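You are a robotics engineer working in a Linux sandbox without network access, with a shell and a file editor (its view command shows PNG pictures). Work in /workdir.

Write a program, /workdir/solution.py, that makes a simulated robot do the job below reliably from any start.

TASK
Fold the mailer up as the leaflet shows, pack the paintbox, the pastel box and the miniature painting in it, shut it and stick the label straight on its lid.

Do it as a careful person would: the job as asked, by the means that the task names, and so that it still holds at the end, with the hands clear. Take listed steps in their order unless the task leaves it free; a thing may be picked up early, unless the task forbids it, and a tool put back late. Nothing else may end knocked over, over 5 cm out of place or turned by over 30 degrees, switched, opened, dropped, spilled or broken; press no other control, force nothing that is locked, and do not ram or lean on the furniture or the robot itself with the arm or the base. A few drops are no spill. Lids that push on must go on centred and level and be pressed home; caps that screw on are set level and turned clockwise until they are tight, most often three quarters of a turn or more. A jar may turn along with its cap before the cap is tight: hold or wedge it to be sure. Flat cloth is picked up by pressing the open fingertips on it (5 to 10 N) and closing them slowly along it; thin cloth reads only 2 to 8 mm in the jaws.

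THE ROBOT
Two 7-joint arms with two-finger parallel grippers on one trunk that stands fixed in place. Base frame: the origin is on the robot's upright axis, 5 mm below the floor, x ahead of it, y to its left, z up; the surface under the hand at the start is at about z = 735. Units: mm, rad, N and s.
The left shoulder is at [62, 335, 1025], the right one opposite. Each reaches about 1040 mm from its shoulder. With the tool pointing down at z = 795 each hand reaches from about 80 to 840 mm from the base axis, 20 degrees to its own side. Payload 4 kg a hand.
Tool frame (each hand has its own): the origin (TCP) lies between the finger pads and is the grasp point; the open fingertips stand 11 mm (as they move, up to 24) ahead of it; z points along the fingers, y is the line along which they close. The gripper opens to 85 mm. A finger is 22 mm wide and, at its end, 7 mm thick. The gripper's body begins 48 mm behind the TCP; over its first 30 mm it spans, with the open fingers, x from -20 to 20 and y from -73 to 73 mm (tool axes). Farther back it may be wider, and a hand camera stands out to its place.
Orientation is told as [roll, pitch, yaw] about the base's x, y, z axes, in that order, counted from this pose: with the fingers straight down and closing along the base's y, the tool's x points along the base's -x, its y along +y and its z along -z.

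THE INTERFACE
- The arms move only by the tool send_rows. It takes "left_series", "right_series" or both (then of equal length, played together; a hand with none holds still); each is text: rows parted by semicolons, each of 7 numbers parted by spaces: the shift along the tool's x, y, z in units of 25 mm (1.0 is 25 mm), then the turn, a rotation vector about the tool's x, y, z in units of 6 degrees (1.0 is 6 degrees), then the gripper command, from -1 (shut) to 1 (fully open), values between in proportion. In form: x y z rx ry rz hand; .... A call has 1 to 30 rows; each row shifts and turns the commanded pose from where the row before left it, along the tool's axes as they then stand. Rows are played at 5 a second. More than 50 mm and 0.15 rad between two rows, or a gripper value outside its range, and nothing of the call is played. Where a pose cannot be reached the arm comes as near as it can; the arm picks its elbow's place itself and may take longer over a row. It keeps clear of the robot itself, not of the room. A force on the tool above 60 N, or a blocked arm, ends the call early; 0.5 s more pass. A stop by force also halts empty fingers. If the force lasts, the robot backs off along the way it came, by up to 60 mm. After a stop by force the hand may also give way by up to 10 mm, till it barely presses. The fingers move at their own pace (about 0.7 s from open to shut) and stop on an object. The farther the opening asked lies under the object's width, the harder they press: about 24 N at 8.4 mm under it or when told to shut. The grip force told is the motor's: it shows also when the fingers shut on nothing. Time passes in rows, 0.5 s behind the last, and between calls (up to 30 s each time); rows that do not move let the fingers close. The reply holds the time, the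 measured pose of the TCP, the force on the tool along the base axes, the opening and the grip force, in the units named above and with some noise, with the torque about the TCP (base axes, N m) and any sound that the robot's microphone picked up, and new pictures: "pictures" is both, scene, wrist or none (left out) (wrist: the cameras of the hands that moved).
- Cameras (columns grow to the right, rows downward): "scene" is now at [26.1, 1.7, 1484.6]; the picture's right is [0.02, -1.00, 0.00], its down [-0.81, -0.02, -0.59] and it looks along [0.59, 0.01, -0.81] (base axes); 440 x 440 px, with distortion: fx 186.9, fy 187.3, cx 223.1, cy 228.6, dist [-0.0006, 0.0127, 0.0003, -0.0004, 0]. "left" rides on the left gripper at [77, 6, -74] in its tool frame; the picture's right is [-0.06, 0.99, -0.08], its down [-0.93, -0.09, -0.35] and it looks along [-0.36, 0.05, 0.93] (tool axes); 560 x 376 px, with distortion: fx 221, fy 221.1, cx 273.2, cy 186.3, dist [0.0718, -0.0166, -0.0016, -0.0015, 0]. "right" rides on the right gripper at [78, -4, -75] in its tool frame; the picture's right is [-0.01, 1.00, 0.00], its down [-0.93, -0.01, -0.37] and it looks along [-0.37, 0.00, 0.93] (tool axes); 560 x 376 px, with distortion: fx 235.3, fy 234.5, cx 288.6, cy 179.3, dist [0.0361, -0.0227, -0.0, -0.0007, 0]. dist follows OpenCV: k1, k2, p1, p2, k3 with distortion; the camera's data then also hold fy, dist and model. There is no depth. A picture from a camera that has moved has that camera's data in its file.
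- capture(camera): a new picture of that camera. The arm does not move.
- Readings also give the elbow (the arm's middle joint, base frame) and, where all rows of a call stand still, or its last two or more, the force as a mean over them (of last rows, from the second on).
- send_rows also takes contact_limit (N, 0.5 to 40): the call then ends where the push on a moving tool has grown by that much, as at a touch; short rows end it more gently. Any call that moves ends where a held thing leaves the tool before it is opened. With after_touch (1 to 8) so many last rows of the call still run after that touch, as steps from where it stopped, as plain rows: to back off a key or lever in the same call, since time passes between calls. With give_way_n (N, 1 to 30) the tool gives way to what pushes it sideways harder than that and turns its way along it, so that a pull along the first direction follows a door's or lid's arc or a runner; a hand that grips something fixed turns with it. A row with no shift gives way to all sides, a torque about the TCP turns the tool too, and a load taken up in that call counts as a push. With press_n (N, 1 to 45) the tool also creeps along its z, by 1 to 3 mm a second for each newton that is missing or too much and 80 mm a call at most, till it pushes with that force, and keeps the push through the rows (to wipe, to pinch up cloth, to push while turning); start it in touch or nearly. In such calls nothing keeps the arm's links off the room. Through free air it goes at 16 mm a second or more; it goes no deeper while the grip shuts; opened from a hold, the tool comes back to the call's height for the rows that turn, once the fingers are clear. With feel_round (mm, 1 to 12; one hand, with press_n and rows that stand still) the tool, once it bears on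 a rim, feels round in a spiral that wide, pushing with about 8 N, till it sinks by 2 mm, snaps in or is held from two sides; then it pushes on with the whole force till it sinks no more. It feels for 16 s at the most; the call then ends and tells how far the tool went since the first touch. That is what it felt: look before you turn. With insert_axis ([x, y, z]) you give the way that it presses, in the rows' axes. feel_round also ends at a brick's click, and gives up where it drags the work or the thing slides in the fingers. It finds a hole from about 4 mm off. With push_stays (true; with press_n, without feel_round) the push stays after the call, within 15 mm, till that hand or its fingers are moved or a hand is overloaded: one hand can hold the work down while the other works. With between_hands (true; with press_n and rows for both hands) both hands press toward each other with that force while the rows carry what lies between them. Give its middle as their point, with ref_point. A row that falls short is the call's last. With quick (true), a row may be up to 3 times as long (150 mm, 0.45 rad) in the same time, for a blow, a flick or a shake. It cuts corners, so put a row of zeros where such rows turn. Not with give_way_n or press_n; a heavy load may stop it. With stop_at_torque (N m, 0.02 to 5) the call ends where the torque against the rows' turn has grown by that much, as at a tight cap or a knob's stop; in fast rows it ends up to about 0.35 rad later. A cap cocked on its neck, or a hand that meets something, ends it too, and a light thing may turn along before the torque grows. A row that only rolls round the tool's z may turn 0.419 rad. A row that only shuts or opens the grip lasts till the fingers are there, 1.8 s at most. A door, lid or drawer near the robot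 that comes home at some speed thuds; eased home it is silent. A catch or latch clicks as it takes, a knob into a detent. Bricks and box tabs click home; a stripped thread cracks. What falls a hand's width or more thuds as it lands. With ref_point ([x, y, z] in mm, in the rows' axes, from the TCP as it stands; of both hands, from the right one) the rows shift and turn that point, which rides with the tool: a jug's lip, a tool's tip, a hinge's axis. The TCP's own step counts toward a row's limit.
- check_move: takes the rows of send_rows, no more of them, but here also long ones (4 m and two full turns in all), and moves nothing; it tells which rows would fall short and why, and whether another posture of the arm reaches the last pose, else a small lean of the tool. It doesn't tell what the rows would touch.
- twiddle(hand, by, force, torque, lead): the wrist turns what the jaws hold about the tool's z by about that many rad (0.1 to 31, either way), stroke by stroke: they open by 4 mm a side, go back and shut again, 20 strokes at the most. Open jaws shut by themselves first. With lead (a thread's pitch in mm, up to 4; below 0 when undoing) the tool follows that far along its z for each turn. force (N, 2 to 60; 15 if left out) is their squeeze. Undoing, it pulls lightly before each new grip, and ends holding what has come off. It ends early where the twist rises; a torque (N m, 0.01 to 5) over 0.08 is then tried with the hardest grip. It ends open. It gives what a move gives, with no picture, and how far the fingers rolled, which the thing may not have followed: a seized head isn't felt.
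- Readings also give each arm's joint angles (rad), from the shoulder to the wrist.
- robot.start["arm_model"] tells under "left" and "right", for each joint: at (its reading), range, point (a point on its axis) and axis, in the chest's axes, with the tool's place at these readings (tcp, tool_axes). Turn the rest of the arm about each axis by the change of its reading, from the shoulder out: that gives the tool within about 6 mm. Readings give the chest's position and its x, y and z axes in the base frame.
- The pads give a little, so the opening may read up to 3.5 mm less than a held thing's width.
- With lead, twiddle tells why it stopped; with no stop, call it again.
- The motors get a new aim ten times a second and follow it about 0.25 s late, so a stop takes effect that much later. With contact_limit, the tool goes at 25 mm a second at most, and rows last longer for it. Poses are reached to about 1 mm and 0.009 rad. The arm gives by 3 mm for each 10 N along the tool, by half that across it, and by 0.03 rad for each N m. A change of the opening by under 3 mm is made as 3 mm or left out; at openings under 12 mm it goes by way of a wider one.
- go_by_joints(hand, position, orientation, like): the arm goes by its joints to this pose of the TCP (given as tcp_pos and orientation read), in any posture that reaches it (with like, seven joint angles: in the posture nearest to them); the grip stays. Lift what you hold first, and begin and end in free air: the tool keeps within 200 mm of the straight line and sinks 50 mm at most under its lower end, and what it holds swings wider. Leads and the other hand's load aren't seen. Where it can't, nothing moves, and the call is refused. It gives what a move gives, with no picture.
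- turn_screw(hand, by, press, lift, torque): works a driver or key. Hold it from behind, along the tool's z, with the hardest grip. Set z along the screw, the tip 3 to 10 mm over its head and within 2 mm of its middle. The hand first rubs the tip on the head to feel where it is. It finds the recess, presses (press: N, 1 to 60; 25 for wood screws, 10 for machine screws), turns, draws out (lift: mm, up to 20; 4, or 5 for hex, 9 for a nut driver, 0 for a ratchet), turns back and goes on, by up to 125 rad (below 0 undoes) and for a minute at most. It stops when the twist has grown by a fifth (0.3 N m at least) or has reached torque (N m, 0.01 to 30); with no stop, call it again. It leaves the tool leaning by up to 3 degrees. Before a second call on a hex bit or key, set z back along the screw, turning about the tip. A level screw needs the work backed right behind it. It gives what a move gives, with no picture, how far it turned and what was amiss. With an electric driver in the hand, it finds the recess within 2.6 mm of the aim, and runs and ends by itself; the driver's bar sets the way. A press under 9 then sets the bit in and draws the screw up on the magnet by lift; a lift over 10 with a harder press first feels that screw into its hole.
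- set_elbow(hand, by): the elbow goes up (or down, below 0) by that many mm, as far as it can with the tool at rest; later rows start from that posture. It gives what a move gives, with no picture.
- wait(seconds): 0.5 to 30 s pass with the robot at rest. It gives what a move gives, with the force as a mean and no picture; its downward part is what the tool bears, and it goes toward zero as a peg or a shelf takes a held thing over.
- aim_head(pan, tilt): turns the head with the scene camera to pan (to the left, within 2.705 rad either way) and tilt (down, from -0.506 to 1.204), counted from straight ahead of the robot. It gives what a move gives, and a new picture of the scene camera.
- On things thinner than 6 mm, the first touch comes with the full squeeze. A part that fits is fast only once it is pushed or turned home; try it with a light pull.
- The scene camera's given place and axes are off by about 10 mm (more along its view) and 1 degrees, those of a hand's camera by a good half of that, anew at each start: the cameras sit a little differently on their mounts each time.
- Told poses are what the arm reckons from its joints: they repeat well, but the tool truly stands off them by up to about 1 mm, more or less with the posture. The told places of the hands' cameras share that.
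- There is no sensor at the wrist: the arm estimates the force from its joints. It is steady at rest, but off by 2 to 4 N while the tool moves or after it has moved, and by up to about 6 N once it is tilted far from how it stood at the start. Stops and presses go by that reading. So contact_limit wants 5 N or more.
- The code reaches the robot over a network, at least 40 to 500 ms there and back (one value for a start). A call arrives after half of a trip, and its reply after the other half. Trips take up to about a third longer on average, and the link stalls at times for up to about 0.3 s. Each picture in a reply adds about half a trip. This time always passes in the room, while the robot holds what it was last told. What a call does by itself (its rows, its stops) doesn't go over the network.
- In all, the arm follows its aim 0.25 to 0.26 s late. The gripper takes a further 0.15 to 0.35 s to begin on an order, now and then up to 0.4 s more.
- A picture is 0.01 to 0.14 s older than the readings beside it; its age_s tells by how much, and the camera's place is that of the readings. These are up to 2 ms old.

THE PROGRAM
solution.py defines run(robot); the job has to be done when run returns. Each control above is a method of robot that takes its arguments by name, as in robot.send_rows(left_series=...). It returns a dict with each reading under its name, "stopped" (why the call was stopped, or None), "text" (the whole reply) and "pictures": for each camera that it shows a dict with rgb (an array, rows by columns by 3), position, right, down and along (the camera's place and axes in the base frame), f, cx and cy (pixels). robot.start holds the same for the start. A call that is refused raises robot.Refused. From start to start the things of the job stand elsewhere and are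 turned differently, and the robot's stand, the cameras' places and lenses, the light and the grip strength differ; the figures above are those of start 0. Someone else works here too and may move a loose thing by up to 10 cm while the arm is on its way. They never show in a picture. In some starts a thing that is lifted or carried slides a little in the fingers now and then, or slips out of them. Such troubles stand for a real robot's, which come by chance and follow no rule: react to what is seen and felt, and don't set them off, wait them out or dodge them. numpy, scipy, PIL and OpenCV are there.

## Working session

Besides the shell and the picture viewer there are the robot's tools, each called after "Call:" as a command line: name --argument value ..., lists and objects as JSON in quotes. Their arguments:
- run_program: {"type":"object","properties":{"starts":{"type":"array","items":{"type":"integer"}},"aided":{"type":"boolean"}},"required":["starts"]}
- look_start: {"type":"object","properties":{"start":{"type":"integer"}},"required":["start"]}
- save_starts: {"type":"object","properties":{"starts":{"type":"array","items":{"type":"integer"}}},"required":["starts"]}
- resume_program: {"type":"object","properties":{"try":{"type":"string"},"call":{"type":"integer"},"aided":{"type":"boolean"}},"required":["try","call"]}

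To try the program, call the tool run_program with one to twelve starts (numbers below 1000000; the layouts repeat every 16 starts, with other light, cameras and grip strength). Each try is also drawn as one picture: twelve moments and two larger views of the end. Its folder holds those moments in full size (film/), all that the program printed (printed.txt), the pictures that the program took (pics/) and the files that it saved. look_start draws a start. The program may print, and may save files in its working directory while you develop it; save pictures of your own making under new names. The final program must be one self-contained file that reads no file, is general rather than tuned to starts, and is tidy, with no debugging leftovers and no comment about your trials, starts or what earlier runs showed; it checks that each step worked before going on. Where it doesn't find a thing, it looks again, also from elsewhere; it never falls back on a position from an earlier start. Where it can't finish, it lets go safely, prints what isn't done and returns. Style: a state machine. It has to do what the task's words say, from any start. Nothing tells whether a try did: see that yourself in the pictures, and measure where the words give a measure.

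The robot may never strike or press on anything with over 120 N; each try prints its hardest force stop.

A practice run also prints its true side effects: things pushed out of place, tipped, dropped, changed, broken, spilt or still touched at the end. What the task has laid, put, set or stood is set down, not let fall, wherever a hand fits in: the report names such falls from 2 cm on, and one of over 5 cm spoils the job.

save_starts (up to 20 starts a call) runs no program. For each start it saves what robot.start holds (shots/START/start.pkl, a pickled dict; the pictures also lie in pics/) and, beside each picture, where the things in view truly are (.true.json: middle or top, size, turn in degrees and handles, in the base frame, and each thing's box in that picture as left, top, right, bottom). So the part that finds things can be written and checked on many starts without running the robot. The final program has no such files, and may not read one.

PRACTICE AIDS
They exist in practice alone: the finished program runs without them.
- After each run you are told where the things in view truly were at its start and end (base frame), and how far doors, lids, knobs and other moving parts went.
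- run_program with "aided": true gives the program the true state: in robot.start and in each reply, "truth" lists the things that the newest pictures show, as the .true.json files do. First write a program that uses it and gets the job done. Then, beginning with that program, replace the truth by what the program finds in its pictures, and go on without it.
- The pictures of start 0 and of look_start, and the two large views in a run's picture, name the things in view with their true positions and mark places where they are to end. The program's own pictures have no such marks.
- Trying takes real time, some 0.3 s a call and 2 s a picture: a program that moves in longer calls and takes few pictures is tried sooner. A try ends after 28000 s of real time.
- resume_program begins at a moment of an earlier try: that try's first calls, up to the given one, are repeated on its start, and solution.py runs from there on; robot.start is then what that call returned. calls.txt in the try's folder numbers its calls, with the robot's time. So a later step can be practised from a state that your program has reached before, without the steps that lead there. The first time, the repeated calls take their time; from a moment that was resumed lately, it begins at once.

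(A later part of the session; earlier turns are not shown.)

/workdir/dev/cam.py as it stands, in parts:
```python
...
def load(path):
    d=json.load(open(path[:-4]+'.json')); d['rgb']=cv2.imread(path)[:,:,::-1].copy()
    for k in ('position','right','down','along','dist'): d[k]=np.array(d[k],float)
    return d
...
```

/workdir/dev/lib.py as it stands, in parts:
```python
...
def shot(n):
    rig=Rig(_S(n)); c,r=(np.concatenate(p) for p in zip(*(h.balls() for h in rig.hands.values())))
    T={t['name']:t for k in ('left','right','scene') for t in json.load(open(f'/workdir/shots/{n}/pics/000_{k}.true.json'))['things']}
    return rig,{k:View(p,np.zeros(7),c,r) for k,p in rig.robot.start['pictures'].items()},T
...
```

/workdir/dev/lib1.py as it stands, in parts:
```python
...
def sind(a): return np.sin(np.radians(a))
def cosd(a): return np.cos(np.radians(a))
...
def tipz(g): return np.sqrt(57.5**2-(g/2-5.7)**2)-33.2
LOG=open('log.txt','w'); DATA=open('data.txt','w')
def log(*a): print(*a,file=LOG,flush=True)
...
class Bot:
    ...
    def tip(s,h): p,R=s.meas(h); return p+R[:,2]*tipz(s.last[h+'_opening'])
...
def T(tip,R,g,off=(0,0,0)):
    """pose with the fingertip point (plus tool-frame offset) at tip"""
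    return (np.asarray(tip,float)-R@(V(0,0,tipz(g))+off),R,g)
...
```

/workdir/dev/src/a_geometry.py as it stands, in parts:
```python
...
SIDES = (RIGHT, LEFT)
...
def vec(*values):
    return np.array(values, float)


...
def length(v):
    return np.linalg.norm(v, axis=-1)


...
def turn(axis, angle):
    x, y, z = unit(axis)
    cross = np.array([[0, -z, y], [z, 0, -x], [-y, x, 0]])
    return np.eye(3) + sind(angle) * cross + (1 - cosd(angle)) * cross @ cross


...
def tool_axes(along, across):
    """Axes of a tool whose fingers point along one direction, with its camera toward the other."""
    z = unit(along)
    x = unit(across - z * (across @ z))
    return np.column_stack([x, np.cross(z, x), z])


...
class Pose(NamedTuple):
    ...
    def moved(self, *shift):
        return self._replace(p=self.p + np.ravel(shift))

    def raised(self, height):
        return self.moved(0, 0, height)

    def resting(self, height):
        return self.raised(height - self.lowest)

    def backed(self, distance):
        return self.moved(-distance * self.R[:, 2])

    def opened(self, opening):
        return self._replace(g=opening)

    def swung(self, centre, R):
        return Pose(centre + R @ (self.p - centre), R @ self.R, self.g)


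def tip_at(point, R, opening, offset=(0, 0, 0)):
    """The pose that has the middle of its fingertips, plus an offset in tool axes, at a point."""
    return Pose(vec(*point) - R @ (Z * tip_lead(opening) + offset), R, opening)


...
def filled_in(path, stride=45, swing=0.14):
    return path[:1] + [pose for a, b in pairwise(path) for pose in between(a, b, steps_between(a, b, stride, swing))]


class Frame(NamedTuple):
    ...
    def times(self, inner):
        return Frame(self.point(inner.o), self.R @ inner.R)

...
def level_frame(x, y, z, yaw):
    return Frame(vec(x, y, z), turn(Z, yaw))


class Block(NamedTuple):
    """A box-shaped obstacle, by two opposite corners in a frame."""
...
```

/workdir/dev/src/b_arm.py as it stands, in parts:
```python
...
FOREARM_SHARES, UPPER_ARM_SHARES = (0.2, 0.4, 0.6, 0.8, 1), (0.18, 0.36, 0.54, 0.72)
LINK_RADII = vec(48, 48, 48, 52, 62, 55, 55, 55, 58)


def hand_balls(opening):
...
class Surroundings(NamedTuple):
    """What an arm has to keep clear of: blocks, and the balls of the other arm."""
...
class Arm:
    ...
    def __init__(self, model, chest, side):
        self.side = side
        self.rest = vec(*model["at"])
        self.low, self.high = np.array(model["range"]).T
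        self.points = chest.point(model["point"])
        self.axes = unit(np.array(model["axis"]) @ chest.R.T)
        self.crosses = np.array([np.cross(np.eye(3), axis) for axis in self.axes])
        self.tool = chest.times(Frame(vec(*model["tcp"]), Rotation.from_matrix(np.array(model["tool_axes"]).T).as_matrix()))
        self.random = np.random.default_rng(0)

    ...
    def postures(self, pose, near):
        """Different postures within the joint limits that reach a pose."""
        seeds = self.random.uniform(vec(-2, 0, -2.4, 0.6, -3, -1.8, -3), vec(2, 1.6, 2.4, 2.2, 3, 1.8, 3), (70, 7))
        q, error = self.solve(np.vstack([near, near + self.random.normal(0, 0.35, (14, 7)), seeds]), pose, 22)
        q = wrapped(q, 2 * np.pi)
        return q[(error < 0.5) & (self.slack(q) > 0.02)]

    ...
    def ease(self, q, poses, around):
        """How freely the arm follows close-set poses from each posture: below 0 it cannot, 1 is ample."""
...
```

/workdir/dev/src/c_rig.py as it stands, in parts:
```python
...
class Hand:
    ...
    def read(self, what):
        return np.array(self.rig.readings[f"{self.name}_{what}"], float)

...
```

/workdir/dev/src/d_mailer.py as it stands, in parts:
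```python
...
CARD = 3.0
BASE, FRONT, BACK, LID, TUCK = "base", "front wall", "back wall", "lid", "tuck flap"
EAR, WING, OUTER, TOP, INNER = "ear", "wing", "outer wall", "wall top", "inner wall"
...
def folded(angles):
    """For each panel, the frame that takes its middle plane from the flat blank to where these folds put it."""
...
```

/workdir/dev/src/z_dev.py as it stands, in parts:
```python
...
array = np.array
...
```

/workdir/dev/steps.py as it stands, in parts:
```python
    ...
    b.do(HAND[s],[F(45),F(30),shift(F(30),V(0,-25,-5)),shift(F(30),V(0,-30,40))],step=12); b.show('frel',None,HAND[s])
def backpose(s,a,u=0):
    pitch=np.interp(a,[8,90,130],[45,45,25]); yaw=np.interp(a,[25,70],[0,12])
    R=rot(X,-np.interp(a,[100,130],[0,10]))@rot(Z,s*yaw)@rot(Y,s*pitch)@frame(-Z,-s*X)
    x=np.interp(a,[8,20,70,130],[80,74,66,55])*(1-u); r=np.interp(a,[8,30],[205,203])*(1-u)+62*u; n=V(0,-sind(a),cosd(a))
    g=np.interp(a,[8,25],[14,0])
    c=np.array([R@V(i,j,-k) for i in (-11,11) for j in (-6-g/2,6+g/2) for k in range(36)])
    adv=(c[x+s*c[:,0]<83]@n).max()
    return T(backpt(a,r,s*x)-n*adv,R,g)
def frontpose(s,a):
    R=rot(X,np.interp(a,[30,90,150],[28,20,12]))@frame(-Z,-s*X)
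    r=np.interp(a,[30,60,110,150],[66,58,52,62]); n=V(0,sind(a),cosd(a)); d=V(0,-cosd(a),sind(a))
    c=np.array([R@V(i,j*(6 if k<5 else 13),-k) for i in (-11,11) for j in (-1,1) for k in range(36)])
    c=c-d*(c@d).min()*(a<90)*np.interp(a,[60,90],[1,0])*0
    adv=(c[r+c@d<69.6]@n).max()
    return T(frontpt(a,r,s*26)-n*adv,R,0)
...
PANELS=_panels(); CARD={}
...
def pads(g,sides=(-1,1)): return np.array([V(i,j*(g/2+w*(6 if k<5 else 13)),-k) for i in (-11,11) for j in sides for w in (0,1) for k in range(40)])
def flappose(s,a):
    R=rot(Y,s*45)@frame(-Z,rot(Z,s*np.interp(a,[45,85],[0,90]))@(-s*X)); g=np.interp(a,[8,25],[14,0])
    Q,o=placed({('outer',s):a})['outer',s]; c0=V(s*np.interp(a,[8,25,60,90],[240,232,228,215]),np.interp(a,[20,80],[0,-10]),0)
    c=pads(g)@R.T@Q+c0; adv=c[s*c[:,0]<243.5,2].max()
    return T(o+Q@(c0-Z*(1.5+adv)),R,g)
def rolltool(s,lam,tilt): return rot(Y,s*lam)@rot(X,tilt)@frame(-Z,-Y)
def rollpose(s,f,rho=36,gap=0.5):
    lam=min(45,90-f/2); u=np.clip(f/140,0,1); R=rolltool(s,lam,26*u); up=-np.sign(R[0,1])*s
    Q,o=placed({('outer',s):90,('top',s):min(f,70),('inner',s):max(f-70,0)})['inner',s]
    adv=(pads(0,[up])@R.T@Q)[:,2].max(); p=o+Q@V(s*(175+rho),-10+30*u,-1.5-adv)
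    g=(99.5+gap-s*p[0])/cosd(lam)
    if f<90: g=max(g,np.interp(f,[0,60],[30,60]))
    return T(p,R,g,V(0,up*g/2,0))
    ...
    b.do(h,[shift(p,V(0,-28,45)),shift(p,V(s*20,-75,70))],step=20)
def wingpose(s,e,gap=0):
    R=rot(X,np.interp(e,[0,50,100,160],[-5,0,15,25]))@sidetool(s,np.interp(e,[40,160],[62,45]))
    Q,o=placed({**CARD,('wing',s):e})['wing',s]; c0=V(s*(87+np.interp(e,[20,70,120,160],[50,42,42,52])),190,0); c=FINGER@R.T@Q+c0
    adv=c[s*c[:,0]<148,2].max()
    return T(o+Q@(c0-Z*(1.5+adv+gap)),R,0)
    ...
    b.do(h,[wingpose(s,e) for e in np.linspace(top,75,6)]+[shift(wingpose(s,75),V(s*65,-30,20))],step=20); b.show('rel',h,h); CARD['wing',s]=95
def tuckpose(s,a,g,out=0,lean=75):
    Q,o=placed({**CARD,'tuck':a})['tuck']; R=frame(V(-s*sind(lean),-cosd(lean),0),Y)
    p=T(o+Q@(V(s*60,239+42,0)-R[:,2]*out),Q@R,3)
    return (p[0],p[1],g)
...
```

```bash
cd /workdir && sed -i '/SCORES.append/d' dev/src/f_survey.py && cat > dev/src/g_moves.py <<'E'
# ---------------------------------------------------------------- hand poses, in the mailer's frame

def ramp(value, *knots):
    """Interpolate between (value, result) knots."""
    return np.interp(value, *zip(*knots))


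def sweep(pose_at, start, end, step=7):
    return [pose_at(angle) for angle in np.linspace(start, end, int(abs(end - start) / step) + 2)]


def inward_tool(side, lean, tilt=0):
    """Fingers that close along y, with the hand leaning out to a side and tilted to the front."""
    return turn(X, tilt) @ turn(Y, side * lean) @ tool_axes(-Z, -side * X)


def sideways_tool(side, lean, yaw=0):
    """Fingers that close along x, with the hand leaning out to a side and swung round to the front."""
    return turn(Z, -side * yaw) @ turn(Y, side * lean) @ tool_axes(-Z, -Y)


def straddling_tool(side, lean, tilt):
    return turn(Y, side * lean) @ turn(X, tilt) @ tool_axes(-Z, -Y)


def finger_points(opening, fingers=(-1, 1)):
    """Points on the edges of the fingers, in tool axes from the middle of their tips."""
    return np.array([(x, finger * (opening / 2 + back * (6 if height < 5 else 13)), -height)
                     for x, finger, back, height in product((-11, 11), fingers, (0, 1), range(40))])


def behind(angles, name, point, R, opening=0, gap=0):
    """The pose with the fingertips behind a point of a panel, and the fingers against the panel's outer face."""
    frame, outline = folded(angles)[name], PANELS[name].outline
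    points = vec(*point, 0) + finger_points(opening) @ R.T @ frame.R
    lead = points[(abs(points[:, :2]) < abs(outline).max(0)).all(1), 2].max()
    return tip_at(frame.point(vec(*point, -CARD / 2 - lead - gap)), R, opening)


def pin_pose(point, R):
    return tip_at((*point, 0), R, 0).resting(CARD)


def rocking_pin(side, rock):
    return pin_pose((side * 50, 49), turn(X, -rock) @ turn(Y, side * 30) @ tool_axes(-Z, Y))


def middle_pin(side):
    return pin_pose((side * 0.5, -11), inward_tool(side, 30, 10))


def flap_pin(side):
    return pin_pose((side * 164, 0), turn(Y, side * 40) @ tool_axes(-Z, Y))


def base_pin(side):
    return pin_pose((side * 30, -10), sideways_tool(side, 30))


class Walk(NamedTuple):
    """Works the fingertips under a flat edge: one pushes on it and rolls it up, then the other slips below."""
    hover: Pose
    on_card: Pose
    at_edge: Pose
    inward: np.ndarray
    path: list


def edge_walk(edge, inward, along, span, inset, opening=14, roll=30, yaw=14, push=3.5):
    """The walk at a point of an edge that is a span away from its crease; the card is felt for at an inset."""
    upright, spread = tool_axes(-Z, inward), opening / 2 + 2.7
    first = vec(11, spread * np.sign(upright[:, 1] @ along), -2)
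    second = first * (1, -1, 1) - Z * 2 * spread * sind(roll) / cosd(roll)

    def step(finger, yawed, rolled, pitched, height=0.8, depth=push):
        R = turn(np.cross(inward, Z), pitched) @ turn(np.cross(along, inward), yawed) @ turn(np.cross(along, Z), rolled) @ upright
        pose = tip_at(edge - (finger is second) * along * 2 * spread / cosd(roll), R, opening, finger)
        rise = height - pose.lowest
        return pose.moved(Z * rise + inward * (depth + max(rise - 2, 0) ** 2 / 2 / span))

    at_edge = step(first, yaw, -1, -2, 0, 0)
    path = [step(first, yaw, -1, -2, -0.2, depth) for depth in (-3, push)]
    path += [step(first, yaw, roll * share, 0) for share in (1 / 3, 2 / 3, 1)] + [step(first, 0, roll, 0)]
    path += [step(second, -yaw, rolled, pitched) for rolled, pitched in ((roll, 0), (roll / 2, 2), (0, 6))]
    path += [step(second, 0, 0, 18), step(second, 0, 0, 32), step(second, 0, 0, 45, depth=push + 2)]
    on_card = at_edge.moved(inward * inset + Z * CARD)
    return Walk(on_card.raised(50), on_card, at_edge, inward, path)


def front_walk(side):
    return edge_walk(vec(side * 25, -127.1, 0), Y, side * X, 110, 30, opening=44, roll=16, yaw=9, push=4)


def tuck_walk(side):
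    return edge_walk(vec(side * 82.4, 275, 0), -side * X, Y, 300, 20)


def flap_walk(side):
    return edge_walk(vec(side * 243, 8, 0), -side * X, Y, 145, 20)


def front_raising(angle):
    radius, up_the_finger = (69.6, 14) if angle <= 45 else (55.6, 0)
    point = folded({FRONT: angle})[FRONT].point(vec(0, -57.5 - radius, -CARD / 2))
    return tip_at(point, turn(X, 45) @ tool_axes(-Z, Y), 44, vec(11, 0, -up_the_finger))


def front_creasing(side, angle):
    radius = ramp(angle, (30, 66), (60, 58), (110, 52), (150, 62))
    return behind({FRONT: angle}, FRONT, (side * 26, -57.5 - radius), inward_tool(side, 0, ramp(angle, (30, 28), (90, 20), (150, 12))))


def back_tool(side, angle):
    lean = inward_tool(side, ramp(angle, (90, 45), (130, 25)))
    return turn(X, ramp(angle, (100, 0), (130, -10))) @ turn(Z, side * ramp(angle, (25, 0), (70, 12))) @ lean


def back_raising(side, angle):
    x = side * ramp(angle, (8, 80), (20, 74), (70, 66), (130, 55))
    return behind({BACK: angle}, TUCK, (x, 261.5), back_tool(side, angle), ramp(angle, (8, 14), (25, 0)))


def back_creasing(side, angle):
    return behind({BACK: angle}, BACK, (0, 119.5), back_tool(side, angle))


def ear_folding(side, wall, wall_angle, angle, gap=0):
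    if wall == BACK:
        lean, yaw = ramp(angle, (10, 45), (50, 52), (100, 50), (150, 40)), ramp(angle, (50, 0), (150, 36))
        R = turn(X, ramp(angle, (10, -22), (60, 0))) @ sideways_tool(side, lean, yaw)
    else:
        lean, yaw = ramp(angle, (0, 0), (80, 25)), ramp(angle, (0, -20), (80, 0))
        R = turn(X, ramp(angle, (10, 10), (70, 0))) @ sideways_tool(side, lean, yaw)
    point = side * ramp(angle, (30, 140), (80, 133), (110, 133), (150, 139)), 69.5 * PANELS[wall].outward[1]
    pose = behind({wall: wall_angle, (EAR, side, wall): angle}, (EAR, side, wall), point, R, gap=gap)
    return pose.raised(6.5 - pose.tip[2] - (finger_points(0) @ R[2]).min())


def flap_raising(side, angle):
    R = turn(Y, side * 45) @ tool_axes(-Z, turn(Z, side * ramp(angle, (45, 0), (85, 90))) @ (-side * X))
    point = side * ramp(angle, (8, 240), (25, 232), (60, 228), (90, 215)), ramp(angle, (20, 0), (80, -10))
    return behind({(OUTER, side): angle}, (INNER, side), point, R, ramp(angle, (8, 14), (25, 0)))


def flap_rolling(side, angle):
    """One finger backs the outer wall while the other rolls the inner wall over by an angle."""
    lean, share = min(45, 90 - angle / 2), min(angle / 140, 1)
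    R = straddling_tool(side, lean, 26 * share)
    upper = -side * np.sign(R[0, 1])
    frame = folded({(OUTER, side): 90, (TOP, side): min(angle, 70), (INNER, side): max(angle - 70, 0)})[INNER, side]
    lead = (finger_points(0, [upper]) @ R.T @ frame.R)[:, 2].max()
    point = frame.point(vec(side * 211, 30 * share - 10, -CARD / 2 - lead))
    opening = max((100 - side * point[0]) / cosd(lean), ramp(angle, (0, 30), (60, 60)) * (angle < 90))
    return tip_at(point, R, opening, Y * upper * opening / 2)


def wall_straddling(side, y, height, opening, tilt=26):
    """A finger on each face of a side wall, the outer one touching."""
    return tip_at((side * (100 - opening / 2), y, height), straddling_tool(side, 0, tilt), opening)


def wing_folding(side, angles, angle, gap=0):
    R = turn(X, ramp(angle, (0, -5), (50, 0), (100, 15), (160, 25))) @ sideways_tool(side, ramp(angle, (40, 62), (160, 45)))
    point = side * ramp(angle, (20, 137), (70, 129), (120, 129), (160, 139)), 190
    return behind({**angles, (WING, side): angle}, (WING, side), point, R, gap=gap)


def tuck_gripping(side, angles, angle):
    grip = tip_at((side * 60, 281, 0), tool_axes(vec(-side * sind(75), -cosd(75), 0), Y), CARD)
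    return folded({**angles, TUCK: angle})[TUCK].pose(grip).opened(0)


def lid_clasping(side, angles, gap=0):
    """One finger behind the lid and the other on the tuck flap, which keeps the flap folded."""
    frames = folded(angles)
    R = inward_tool(side, 0, angles[LID] + ramp(angles[LID], (0, -20), (20, -35)))
    rear = np.sign(R[1, 1])
    on_flap, on_lid = frames[TUCK].point(vec(side * 40, 284, -CARD / 2)), frames[LID].point(vec(0, 239, -CARD / 2))
    opening = (on_lid - on_flap) @ frames[LID].R[:, 2] / (rear * R[:, 1] @ frames[LID].R[:, 2]) + gap
    return tip_at(on_flap, R, opening, -Y * rear * opening / 2)


def lid_pushing(side, angles, tilt, opening):
    """The rear finger on the lid and the other ahead of the box."""
    R = inward_tool(side, 0, tilt)
    return tip_at(folded(angles)[LID].point(vec(side * 40, 194, -CARD / 2)), R, opening, Y * np.sign(R[1, 1]) * opening / 2)


def label_pinching(side, skew, camera):
    """In the label's frame: a level grip on its front corner on a side, skewed out from the front."""
    along = vec(-side * sind(skew), cosd(skew), 0)
    return tip_at((side * 29, -38, 0), tool_axes(along, camera * np.cross(along, Z)), 0)


E
cat > /tmp/t4.py <<'E'
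exec(open('/workdir/dev/lib.py').read())
O={}
src=open('/workdir/dev/lib1.py').read().replace("LOG=open('log.txt','w'); DATA=open('data.txt','w')","")
exec(src,O); exec(open('/workdir/dev/steps.py').read(),O)
def d(tag,pairs):
    e=np.array([(length(a.p-b[0]),np.degrees(Rotation.from_matrix(a.R.T@b[1]).magnitude()),abs(a.g-b[2])) for a,b in pairs]); print(tag,e.max(0),e[:,0].round(1) if e[:,0].max()>1 else '')
V=O['V']
for s in (1,-1):
    w=O['walk'](V(s*25,-127.1,0),Y,s*X,44,16); d('fw',zip(front_walk(s).path[1:],(w['push']+w['roll']+w['swap']+w['under'])[1:]))
    w=O['walk'](V(s*243,8,0),-s*X,Y,14,30,yaw=14,pre=3.5,L=145); d('sw',zip(flap_walk(s).path[1:],(w['push']+w['roll']+w['swap']+w['under'])[1:]))
    d('pin',[(rocking_pin(s,6),O['pinY'](s,(s*50,49),30,6,3)),(middle_pin(s),O['pinpose'](s,(s*10,-12),0,30,-10,3)),(base_pin(s),O['basepin'](s,(s*30,-10)))])
    d('back',[(back_raising(s,a),O['backpose'](s,a)) for a in range(10,131,10)])
    d('backc',[(back_creasing(s,a),O['backpose'](s,a,1)) for a in (128,138,149)])
    d('front',[(front_creasing(s,a),O['frontpose'](s,a)) for a in range(30,151,10)])
    for t,w in ((1,BACK),(-1,FRONT)): d('ear',[(ear_folding(s,w,85,a),O['earpose'](s,t,a,85)) for a in range(-10,161,10)])
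    d('flap',[(flap_raising(s,a),O['flappose'](s,a)) for a in range(8,91,8)])
    d('roll',[(flap_rolling(s,a),O['rollpose'](s,a)) for a in range(0,167,8)])
    O['CARD'].update(O['TRAY']); A={BACK:89,LID:1}
    d('wing',[(wing_folding(s,A,a),O['wingpose'](s,a)) for a in range(0,167,8)])
    d('tuck',[(tuck_gripping(s,A,a),O['tuckpose'](s,a,0)) for a in range(0,97,8)])
    d('die',[(lid_clasping(s,{**A,LID:L,TUCK:t},5),O['diepose'](s,L,t,5)) for L,t in ((0,52),(0,110),(30,110),(63,110))])
    d('lid',[(lid_pushing(s,{**A,LID:L},5,80),O['lidpose'](s,L,5,80,45)) for L in (63,89)])
E
python3 /tmp/t4.py | head -14
```

```text
fw [0. 0. 0.] 
sw [0. 0. 0.] 
pin [2. 0. 0.] [0. 2. 0.]
back [6.7 0.  0. ] [1.  1.7 3.1 4.1 4.7 5.6 6.2 6.7 6.2 5.5 4.2 2.7 1.2]
backc [1. 0. 0.] [1. 0. 0.]
front [0. 0. 0.] 
ear [0. 0. 0.] 
ear [0. 0. 0.] 
flap [0.5 0.  0. ] 
roll [0. 0. 0.] 
wing [0. 0. 0.] 
tuck [0. 0. 0.] 
die [0. 0. 0.] 
lid [0. 0. 0.] 
```

```bash
cd /workdir && cat > /tmp/feas.py <<'E'
import os; os.environ['OMP_NUM_THREADS']=os.environ['OPENBLAS_NUM_THREADS']='1'
exec(open('/workdir/dev/lib.py').read())
rig,V,T=shot(15); A={BACK:89,LID:1}
def paths(s):
    w=front_walk(s); yield 'fwalk',[w.hover]+w.path+[front_raising(a) for a in (28,45,66)]
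    w=tuck_walk(s); yield 'back',[w.on_card.raised(15)]+w.path+sweep(lambda a:back_raising(s,a),10,130,12)+[back_creasing(s,a) for a in (130,149)]
    yield 'fcrease',sweep(lambda a:front_creasing(s,a),30,149,30)
    yield 'rpin',[rocking_pin(s,6),rocking_pin(s,-9)]
    yield 'mpin',[middle_pin(s)]
    yield 'fpin',[flap_pin(s)]
    yield 'bpin',[base_pin(s)]
    for w in (BACK,FRONT): yield 'ear'+w[0],sweep(lambda a:ear_folding(s,w,85,a),-10,156,20)
    w=flap_walk(s); yield 'side',[w.hover]+w.path+sweep(lambda a:flap_raising(s,a),8,90,15)+sweep(lambda a:flap_rolling(s,a),0,166,25)+[wall_straddling(s,20,14,10)]
    yield 'hold',[wall_straddling(s,-22,42,10,32).moved(s*20,-75,70),wall_straddling(s,-22,42,10,32)]
    yield 'wing',sweep(lambda a:wing_folding(s,A,a),0,162,25)
    yield 'tuck',[tuck_gripping(s,A,0).backed(90)]+sweep(lambda a:tuck_gripping(s,A,a),0,90,25)
    yield 'shut',[lid_clasping(s,{**A,LID:L,TUCK:t}) for L,t in ((0,52),(0,110),(20,110),(40,110),(63,110))]+[lid_pushing(s,{**A,LID:89},5,80)]
h=rig.hands[1]; P={k:filled_in(p,60,0.25) for k,p in paths(1)}
around=Surroundings(rig.body+[Block(level_frame(0,0,0,0),(250,-900,0),(1100,900,730))],np.zeros((0,3)),np.zeros(0))
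def ev(c):
    x,y,yaw=c; f=level_frame(x,y,730,yaw); out=[]
    for k,p in P.items():
        p=f.path(p); q=h.arm.postures(p[0],h.joints); out.append(h.arm.ease(q,p,around).max() if len(q) else -9)
    return out
if __name__=='__main__':
    import multiprocessing as mp
    C=list(product((430,470,510,550),(-240,-160,-80,0,80,160,240),(-120,-105,-90,-75,-60)))
    with mp.Pool(2) as p: R=p.map(ev,C)
    pickle.dump((list(P),dict(zip(C,R))),open('/tmp/feas.pkl','wb'))
E
time python3 /tmp/feas.py; cat > /tmp/feas2.py <<'E'
import pickle,numpy as np
K,R=pickle.load(open('/tmp/feas.pkl','rb'))
xs,ys,ws=[sorted({c[i] for c in R}) for i in range(3)]
for y in [y for y in ys if y>=0]:
  for x in xs:
    row=[]
    for w in ws:
        r=dict(zip(K,R[x,y,w])); l=dict(zip(K,R[x,-y,-180-w]))
        both=min((d[k],n+k) for n,d in (('R',r),('L',l)) for k in ('bpin','earb','earf','side','hold','wing'))
        one=max(min([(m[k],n+k) for k in ('fwalk','back','fcrease')]+[(p[k],k) for k in ('rpin','mpin','fpin')]) for n,m,p in (('R',r,l),('L',l,r)))
        v=min(both,one,(max(r['tuck'],l['tuck']),'tuck'),(max(r['shut'],l['shut']),'shut'))
        row.append('%5.1f %-7s'%(max(v[0],-9),v[1]))
    print(y,x,*row)
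E
python3 /tmp/feas2.py
```

```text
0 430  -9.0 Lhold    -9.0 Lhold    -0.2 Lside    -9.0 Rhold    -9.0 Rhold  
0 470  -9.0 Learb    -0.4 Rside    -9.0 Rback    -0.4 Lside    -9.0 Rearb  
0 510  -9.0 Learb     0.0 Rside    -9.0 Rback     0.0 Lside    -9.0 Rearb  
0 550  -9.0 Learb    -9.0 Learb    -9.0 Rback    -9.0 Rback    -9.0 Rearb  
80 430  -9.0 Lhold    -9.0 Lhold    -9.0 Lhold    -1.1 Lside    -3.0 Lside  
80 470  -9.0 Learb    -9.0 Lhold    -9.0 Lhold    -0.6 Lside    -9.0 Rearb  
80 510  -9.0 Learb    -9.0 Rback    -9.0 Rback    -0.1 Lside    -9.0 Rearb  
80 550  -9.0 Lside    -9.0 Learb    -9.0 Rback    -9.0 Rback    -9.0 Rearb  
160 430  -9.0 Lhold    -9.0 Lhold    -9.0 Learf    -9.0 Learf    -9.0 Lside  
160 470  -9.0 Learb    -9.0 Lhold    -9.0 Lhold    -9.0 Lhold    -9.0 Rearb  
160 510  -9.0 Learb    -9.0 Lhold    -9.0 Lhold    -9.0 Lhold    -9.0 Rearb  
160 550  -9.0 Lside    -9.0 Learb    -9.0 Rback    -9.0 Rback    -9.0 Rearb  
240 430  -9.0 Lback    -9.0 Lhold    -9.0 Learf    -9.0 Learf    -9.0 Learf  
240 470  -9.0 Lback    -9.0 Rfwalk   -9.0 Lhold    -9.0 Lhold    -9.0 Learf  
240 510  -9.0 Lside    -9.0 Lback    -9.0 Rfwalk   -9.0 Lhold    -9.0 Lhold  
240 550  -9.0 Lside    -9.0 Lback    -9.0 Lback    -9.0 Lhold    -9.0 Rside  
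real	0m21.545s
user	0m40.713s
sys	0m0.123s
```

```bash
cd /workdir && sed -i "s/C=list(product(.*/C=list(product(range(390,640,40),range(-320,321,80),range(-135,-44,15)))/; s/wall_straddling(s,-22,42,10,32).moved(s\*20,-75,70)/wall_straddling(s,-22,42,10,32).moved(0,-28,45)/; s/    yield 'wing'/    yield 'hold2',[wall_straddling(s,20,14,10)]\n    yield 'wing'/" /tmp/feas.py && time python3 /tmp/feas.py; cat > /tmp/feas2.py <<'E'
import pickle,numpy as np,sys
K,R=pickle.load(open('/tmp/feas.pkl','rb'))
xs,ys,ws=[sorted({c[i] for c in R}) for i in range(3)]
ch=lambda v:'#' if v>.7 else '+' if v>.3 else '-' if v>0 else '.'
print('right hand; columns y',ys[::-1],'chars yaw',ws)
for ks in sys.argv[1:]:
    print(ks)
    for x in xs[::-1]: print(x,*[''.join(ch(min(R[x,y,w][K.index(k)] for k in ks.split(','))) for w in ws) for y in ys[::-1]])
E
python3 /tmp/feas2.py fwalk back rpin,mpin,fpin earb earf side hold,hold2 wing tuck shut
```

```text
right hand; columns y [320, 240, 160, 80, 0, -80, -160, -240, -320] chars yaw [-135, -120, -105, -90, -75, -60, -45]
fwalk
630 ....... .....#+ ...+##+ ..##### +###### ####++# ###+-+# ##+-.+# ##-.-##
590 ....... .....## ...#### .###### #####++ ####--+ ###-..+ ##+..-# #+...+#
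550 ......# ....+## ..+#### +#####+ ####+-- ###+..- ###...- ##-...+ #+...-#
510 .....+# ....#+# ..##### #####+- ####+.. ###+... ##+.... ##....- #-....+
470 .....+# ...#### .#####+ #####-. ###+-.. ###-... ##+.... #+..... +.....-
430 .....## ...#### .#####+ #####-. ####-.. ###-... ##-.... #+..... +......
390 ....+## ..+###+ .###+#- ###++.. ###+-.. ##+-... ##-.... +-..... -......
back
630 ....... ....... ....... ....... #...... #...... +...... ....... .......
590 ....... ....... +...... #...... #...... #...... #...... #...... +......
550 ....... #...... #...... #+..... ##..... ##..... ##..... ##..... #+.....
510 +...... #...... ##..... ##..... ##+.... ###.... ###.... ###.... ###....
470 +...... ##..... ##..... ###.... ###.... ####... ####... ####... ###....
430 +...... ##..... ###.... ###.... +###... +####.. +####.. +####.. ####...
390 ##..... ##+.... ###.... +###... +####.. -#####. -+####. +#####. +####+.
rpin,mpin,fpin
630 ###.... ###.... ####... ####... #####.. #####.. #####.. #####.. ####...
590 ###.... ####... #####.. +####.. +#####. +#####. +####.. #####.. #####..
550 ####... #####.. #####.. +#####. .#####. .#####. -#####. +#####. #####..
510 ####... #####.. +#####. .+####+ .+##### .+##### .#####+ -#####. +#####.
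470 #####.. ######. ++####+ ..##### ..##### ..##### .+##### .+##### -+####-
430 #####.. ######. --##### ..+#### ..+#### ..+#### ..+#### ..+#### .-+####
390 ######. #+##### ..+#### ...#### ...#### ..-+### ...+### ...+### ..+####
earb
630 ###.... ###.... ###.... ###.... ###.... ###.... +##.... ###.... ##.....
590 ###.... ####... ####... ####... +###... -###... -##+... +##.... +##....
550 ####... ####... ####... +###... -+##... .+##... .+##... -+##... +##....
510 ####... ####... +###+.. -+###.. .-###.. .-+##.. .-+#+.. .-##... .+#+...
470 ####... #####.. -+###.. .-+##.. ..+##.. ..-##.. ..-##.. ..+#+.. .-##...
430 #####.. +####.. .-+##.. ..-###. ...+##. ...+##. ...+#+. ..-##-. ..+#+..
390 #####.. ++###.. ..+###. ...+##. ...-##. ...-+#- ...-##- ...+##. ..-##+.
earf
630 .###... #####.. ######. ######. ######. ######- ######+ ######. ######.
590 -####.. ######. ######. ####### ####### ####### ####### ####### #######
550 #####.. ######. ####### ####### ####### ####### +###### ####### +######
510 ######. ####### ####### ####### ####### +###### -++#### -++#### -++####
470 ######- ####### ####### ####### ++##### .+++### .--+### ..-+### ..-+###
430 ####### ####### ####### ####### --+#### ..--+## ....+## ....+## ...+###
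390 ####### ####### ####### +++#### ..-++## ....-+# .....+# ....-+# ....+##
side
630 ..#+... +###... +###+.. -####.. -####.. -+###.. -+##... -+##... +##....
590 .-##... +####.. -####.. .+###.. .+###.. .-+##.. .-###.. .-##... .+##...
550 .####.. -####.. .+###-. .-###+. .-+##-. ..-##.. ..+##.. ..+#+.. .-+#...
510 .####.. ++####. ..####. ..+###. ..-+##. ...+#+. ...+#-. ..-++.. ..+#-..
470 ++####. .-####. ..+###. ..-+##. ...-##. ...-#+. ...-#+. ...++-. ..-+-..
430 ..####. -.+###. ..-+### ...-##+ ....-#+ ....+#+ ....+#- ...-++. ...-+..
390 +-+###. -.-#### ...-++# ....+## ....-## .....++ ....-++ ....-+- ....-+.
hold,hold2
630 ..####. .###### ####### ####### ####### ####### ####### ####### #######
590 ..##### +###### ####### ####### ####### ####### ####### ####### #++####
550 .###### ####### ####### ####### ####### ####### ##++### #+++### +--+###
510 .###### ####### ####### ####### ####### ###++## #+--+## +-..+## -..-###
470 .###### ####### ####### ####### ####+## ##+--+# #+...+# -....+# ....+##
430 .###### ####### ####### ####### ###+-+# ##-...+ +-....+ .....-# .....+#
390 .###### ####### ####### #####+# ###+..+ #+-...- -.....- ......+ .....+#
wing
630 ####... ####... ####... ####... +###... +###... ####... ###.... ###....
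590 ####... ####... ####+.. +####.. -####.. -###... +###... +###... ###....
550 ####+.. #####.. +####.. .####.. .+###.. .+###.. .+##+.. -###... +##+...
510 #####.. +####.. .+###.. .+###.. .-###.. .-###.. .-###.. .+##+.. -###...
470 #####.. ++###.. .-####. ..+###. ..+###. ..+###. ..+##-. .-###.. .+##...
430 #####+. .+####. ..+###. ..-###. ..-###. ..-###. ..-###. ..+##-. .+##+..
390 ++####. ..+###. ..-###. ...+### ...+### ...+##+ ...+##- ..-##+. .-###..
tuck
630 ####... ####... ####... +###... +###... +###... +###... +##.... ###....
590 ####... #####.. +####.. -####.. -+###.. .+##-.. .###... +##+... ###....
550 #####.. +####.. .####.. .+###.. .-###.. .-###.. .+##-.. .###... +##-...
510 #####.. -####.. .+###.. .-###.. ..+##.. ..###.. .-##+.. .###... +##+...
470 #####.. .+####. ..+###. ..+###. ..-##+. ..+##-. ..##+.. .+##+.. -##+...
430 ++####. ..####. ..-###. ...###. ...###. ..-##+. ..+##-. .-#++.. .##+...
390 +-####. ..+###. ...+##. ...+##+ ...+##- ...###. ..-##+. .-##+.. .##.-..
shut
630 ....... ....... ....... ....... #...... #...... #-..... #-..... +......
590 ....... ....... ....... #...... #+..... ##..... ##+.... ##+...- #++..-+
550 ....... ....... #...... ##..... ##+.... ###-... ###++-+ ####++# ####+##
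510 ....... -...... ##..... ##+.... ###+... ####+++ ####### ##+++## #+++###
470 ....... #+..... ##+.... ###+... ###++-. ###++## ##++++# #+---+# +---+##
430 ....... ##..... ###-... ####+.. ####-#+ ###++++ ##----+ +-...-+ -...-+#
390 .+..... ###.... ####... ####++- ####-++ ###+--- #+-...- +.....- .....-+
real	1m5.260s
user	2m6.888s
sys	0m0.152s
```

```bash
cd /workdir && python3 - <<'E'
import re
p='dev/src/b_arm.py'; s=open(p).read()
s=s.replace('''        self.low, self.high = np.array(model["range"]).T
''','''        self.low, self.high = np.array(model["range"]).T
        self.low[3] = LEAST_ELBOW_BEND
''').replace('''LINK_RADII = vec(48, 48, 48, 52, 62, 55, 55, 55, 58)
''','''LINK_RADII = vec(48, 48, 48, 52, 62, 55, 55, 55, 58)
LEAST_ELBOW_BEND = 0.15
''')
open(p,'w').write(s)
E
cat > /tmp/feas3.py <<'E'
import os; os.environ['OMP_NUM_THREADS']=os.environ['OPENBLAS_NUM_THREADS']='1'
exec(open('/workdir/dev/lib.py').read())
rig,V,T=shot(15)
around=Surroundings(rig.body+[Block(level_frame(0,0,0,0),(250,-900,0),(1100,900,730))],np.zeros((0,3)),np.zeros(0))
ch=lambda v:'#' if v>.7 else '+' if v>.3 else '-' if v>0 else '.'
def best(h,p):
    p=filled_in(p); q=h.arm.postures(p[0],h.joints); return h.arm.ease(q,p,around).max() if len(q) else -9
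for skew in (45,60,75):
  for cam in (-1,1):
    print('lay',skew,cam); g=label_pinching(1,skew,cam); p=g.swung(g.tip,turn(X,-15)).moved(22,2,108)
    for x in (590,550,510): print(x,*[''.join(ch(best(rig.hands[1],level_frame(x,y,730,w).path([p.raised(60),p,p.moved(20,-45,10)]))) for w in (-105,-90,-75)) for y in range(320,-321,-80)])
L=pickle.load(open('dev/layouts.pkl','rb'))
print('peel: right(45,60,75 x cam) left')
for n,(m,t,T) in L.items():
    rig2,V,_=shot(n)
    l=T.get('label'); f=T['label feeder']; fr=level_frame(*f['centre'][:2],805,f['yaw']); 
    fr=fr.times(level_frame(0,-36,0,0)); 
    out=[]
    for s in SIDES:
        o=''
        for skew,cam in product((45,60,75),(-s,s)):
            g=label_pinching(s,skew,cam); u=g.swung(vec(0,-16,0),turn(X,-30)); o+=ch(best(rig.hands[s],fr.path([g.backed(40),g,u,u.raised(70)])))
        out.append(o)
    print(n,fr.o,round(fr.yaw),l and np.round(l['centre']),*out)
E
python3 /tmp/feas3.py
```

```text
lay 45 -1
590 ### ### ### ++# .-# .-# .+# .## +##
550 ### ### #+# --+ ..+ ..# .-# .## -##
510 ### ### +-+ ..- ..- ..+ ..# .+# -##
lay 45 1
590 ### ### ### ++# .-# .-# .+# .## +##
550 ### ### #+# --+ ..+ ..# .-# .## -##
510 ### ### +-+ ..- ..- ..+ ..# .+# -##
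lay 60 -1
590 ### ### ### +## -## -## +## ### ###
550 ### ### +## -+# .+# .## -## +## ###
510 ### ### ++# .-# .-# .+# .## +## ###
lay 60 1
590 ### ### ### +## -## -## +## ### ###
550 ### ### +## -+# .+# .## -## +## ###
510 ### ### ++# .-# .-# .+# .## +## ###
lay 75 -1
590 ### ### ### ### ### ### ### ### ###
550 ### ### ### +## +## +## ### ### ###
510 ### ### +## -## -## -## +## ### ###
lay 75 1
590 ### ### ### ### ### ### ### ### ###
550 ### ### ### +## +## +## ### ### ###
510 ### ### +## -## -## -## +## ### ###
peel: right(45,60,75 x cam) left
0 [ 510.5 -238.7  805. ] -100 [ 511. -239.  810.] ..++## ######
1 [ 378.6 -496.5  805. ] -107 [ 379. -497.  798.] ###### ######
2 [ 476.2 -143.3  805. ] -75 [ 476. -143.  806.] ++#### ++-+++Traceback (most recent call last):
  File "/tmp/feas3.py", line 16, in <module>
    l=T.get('label'); f=T['label feeder']; fr=level_frame(*f['centre'][:2],805,f['yaw']);
                        ~^^^^^^^^^^^^^^^^
KeyError: 'label feeder'
```

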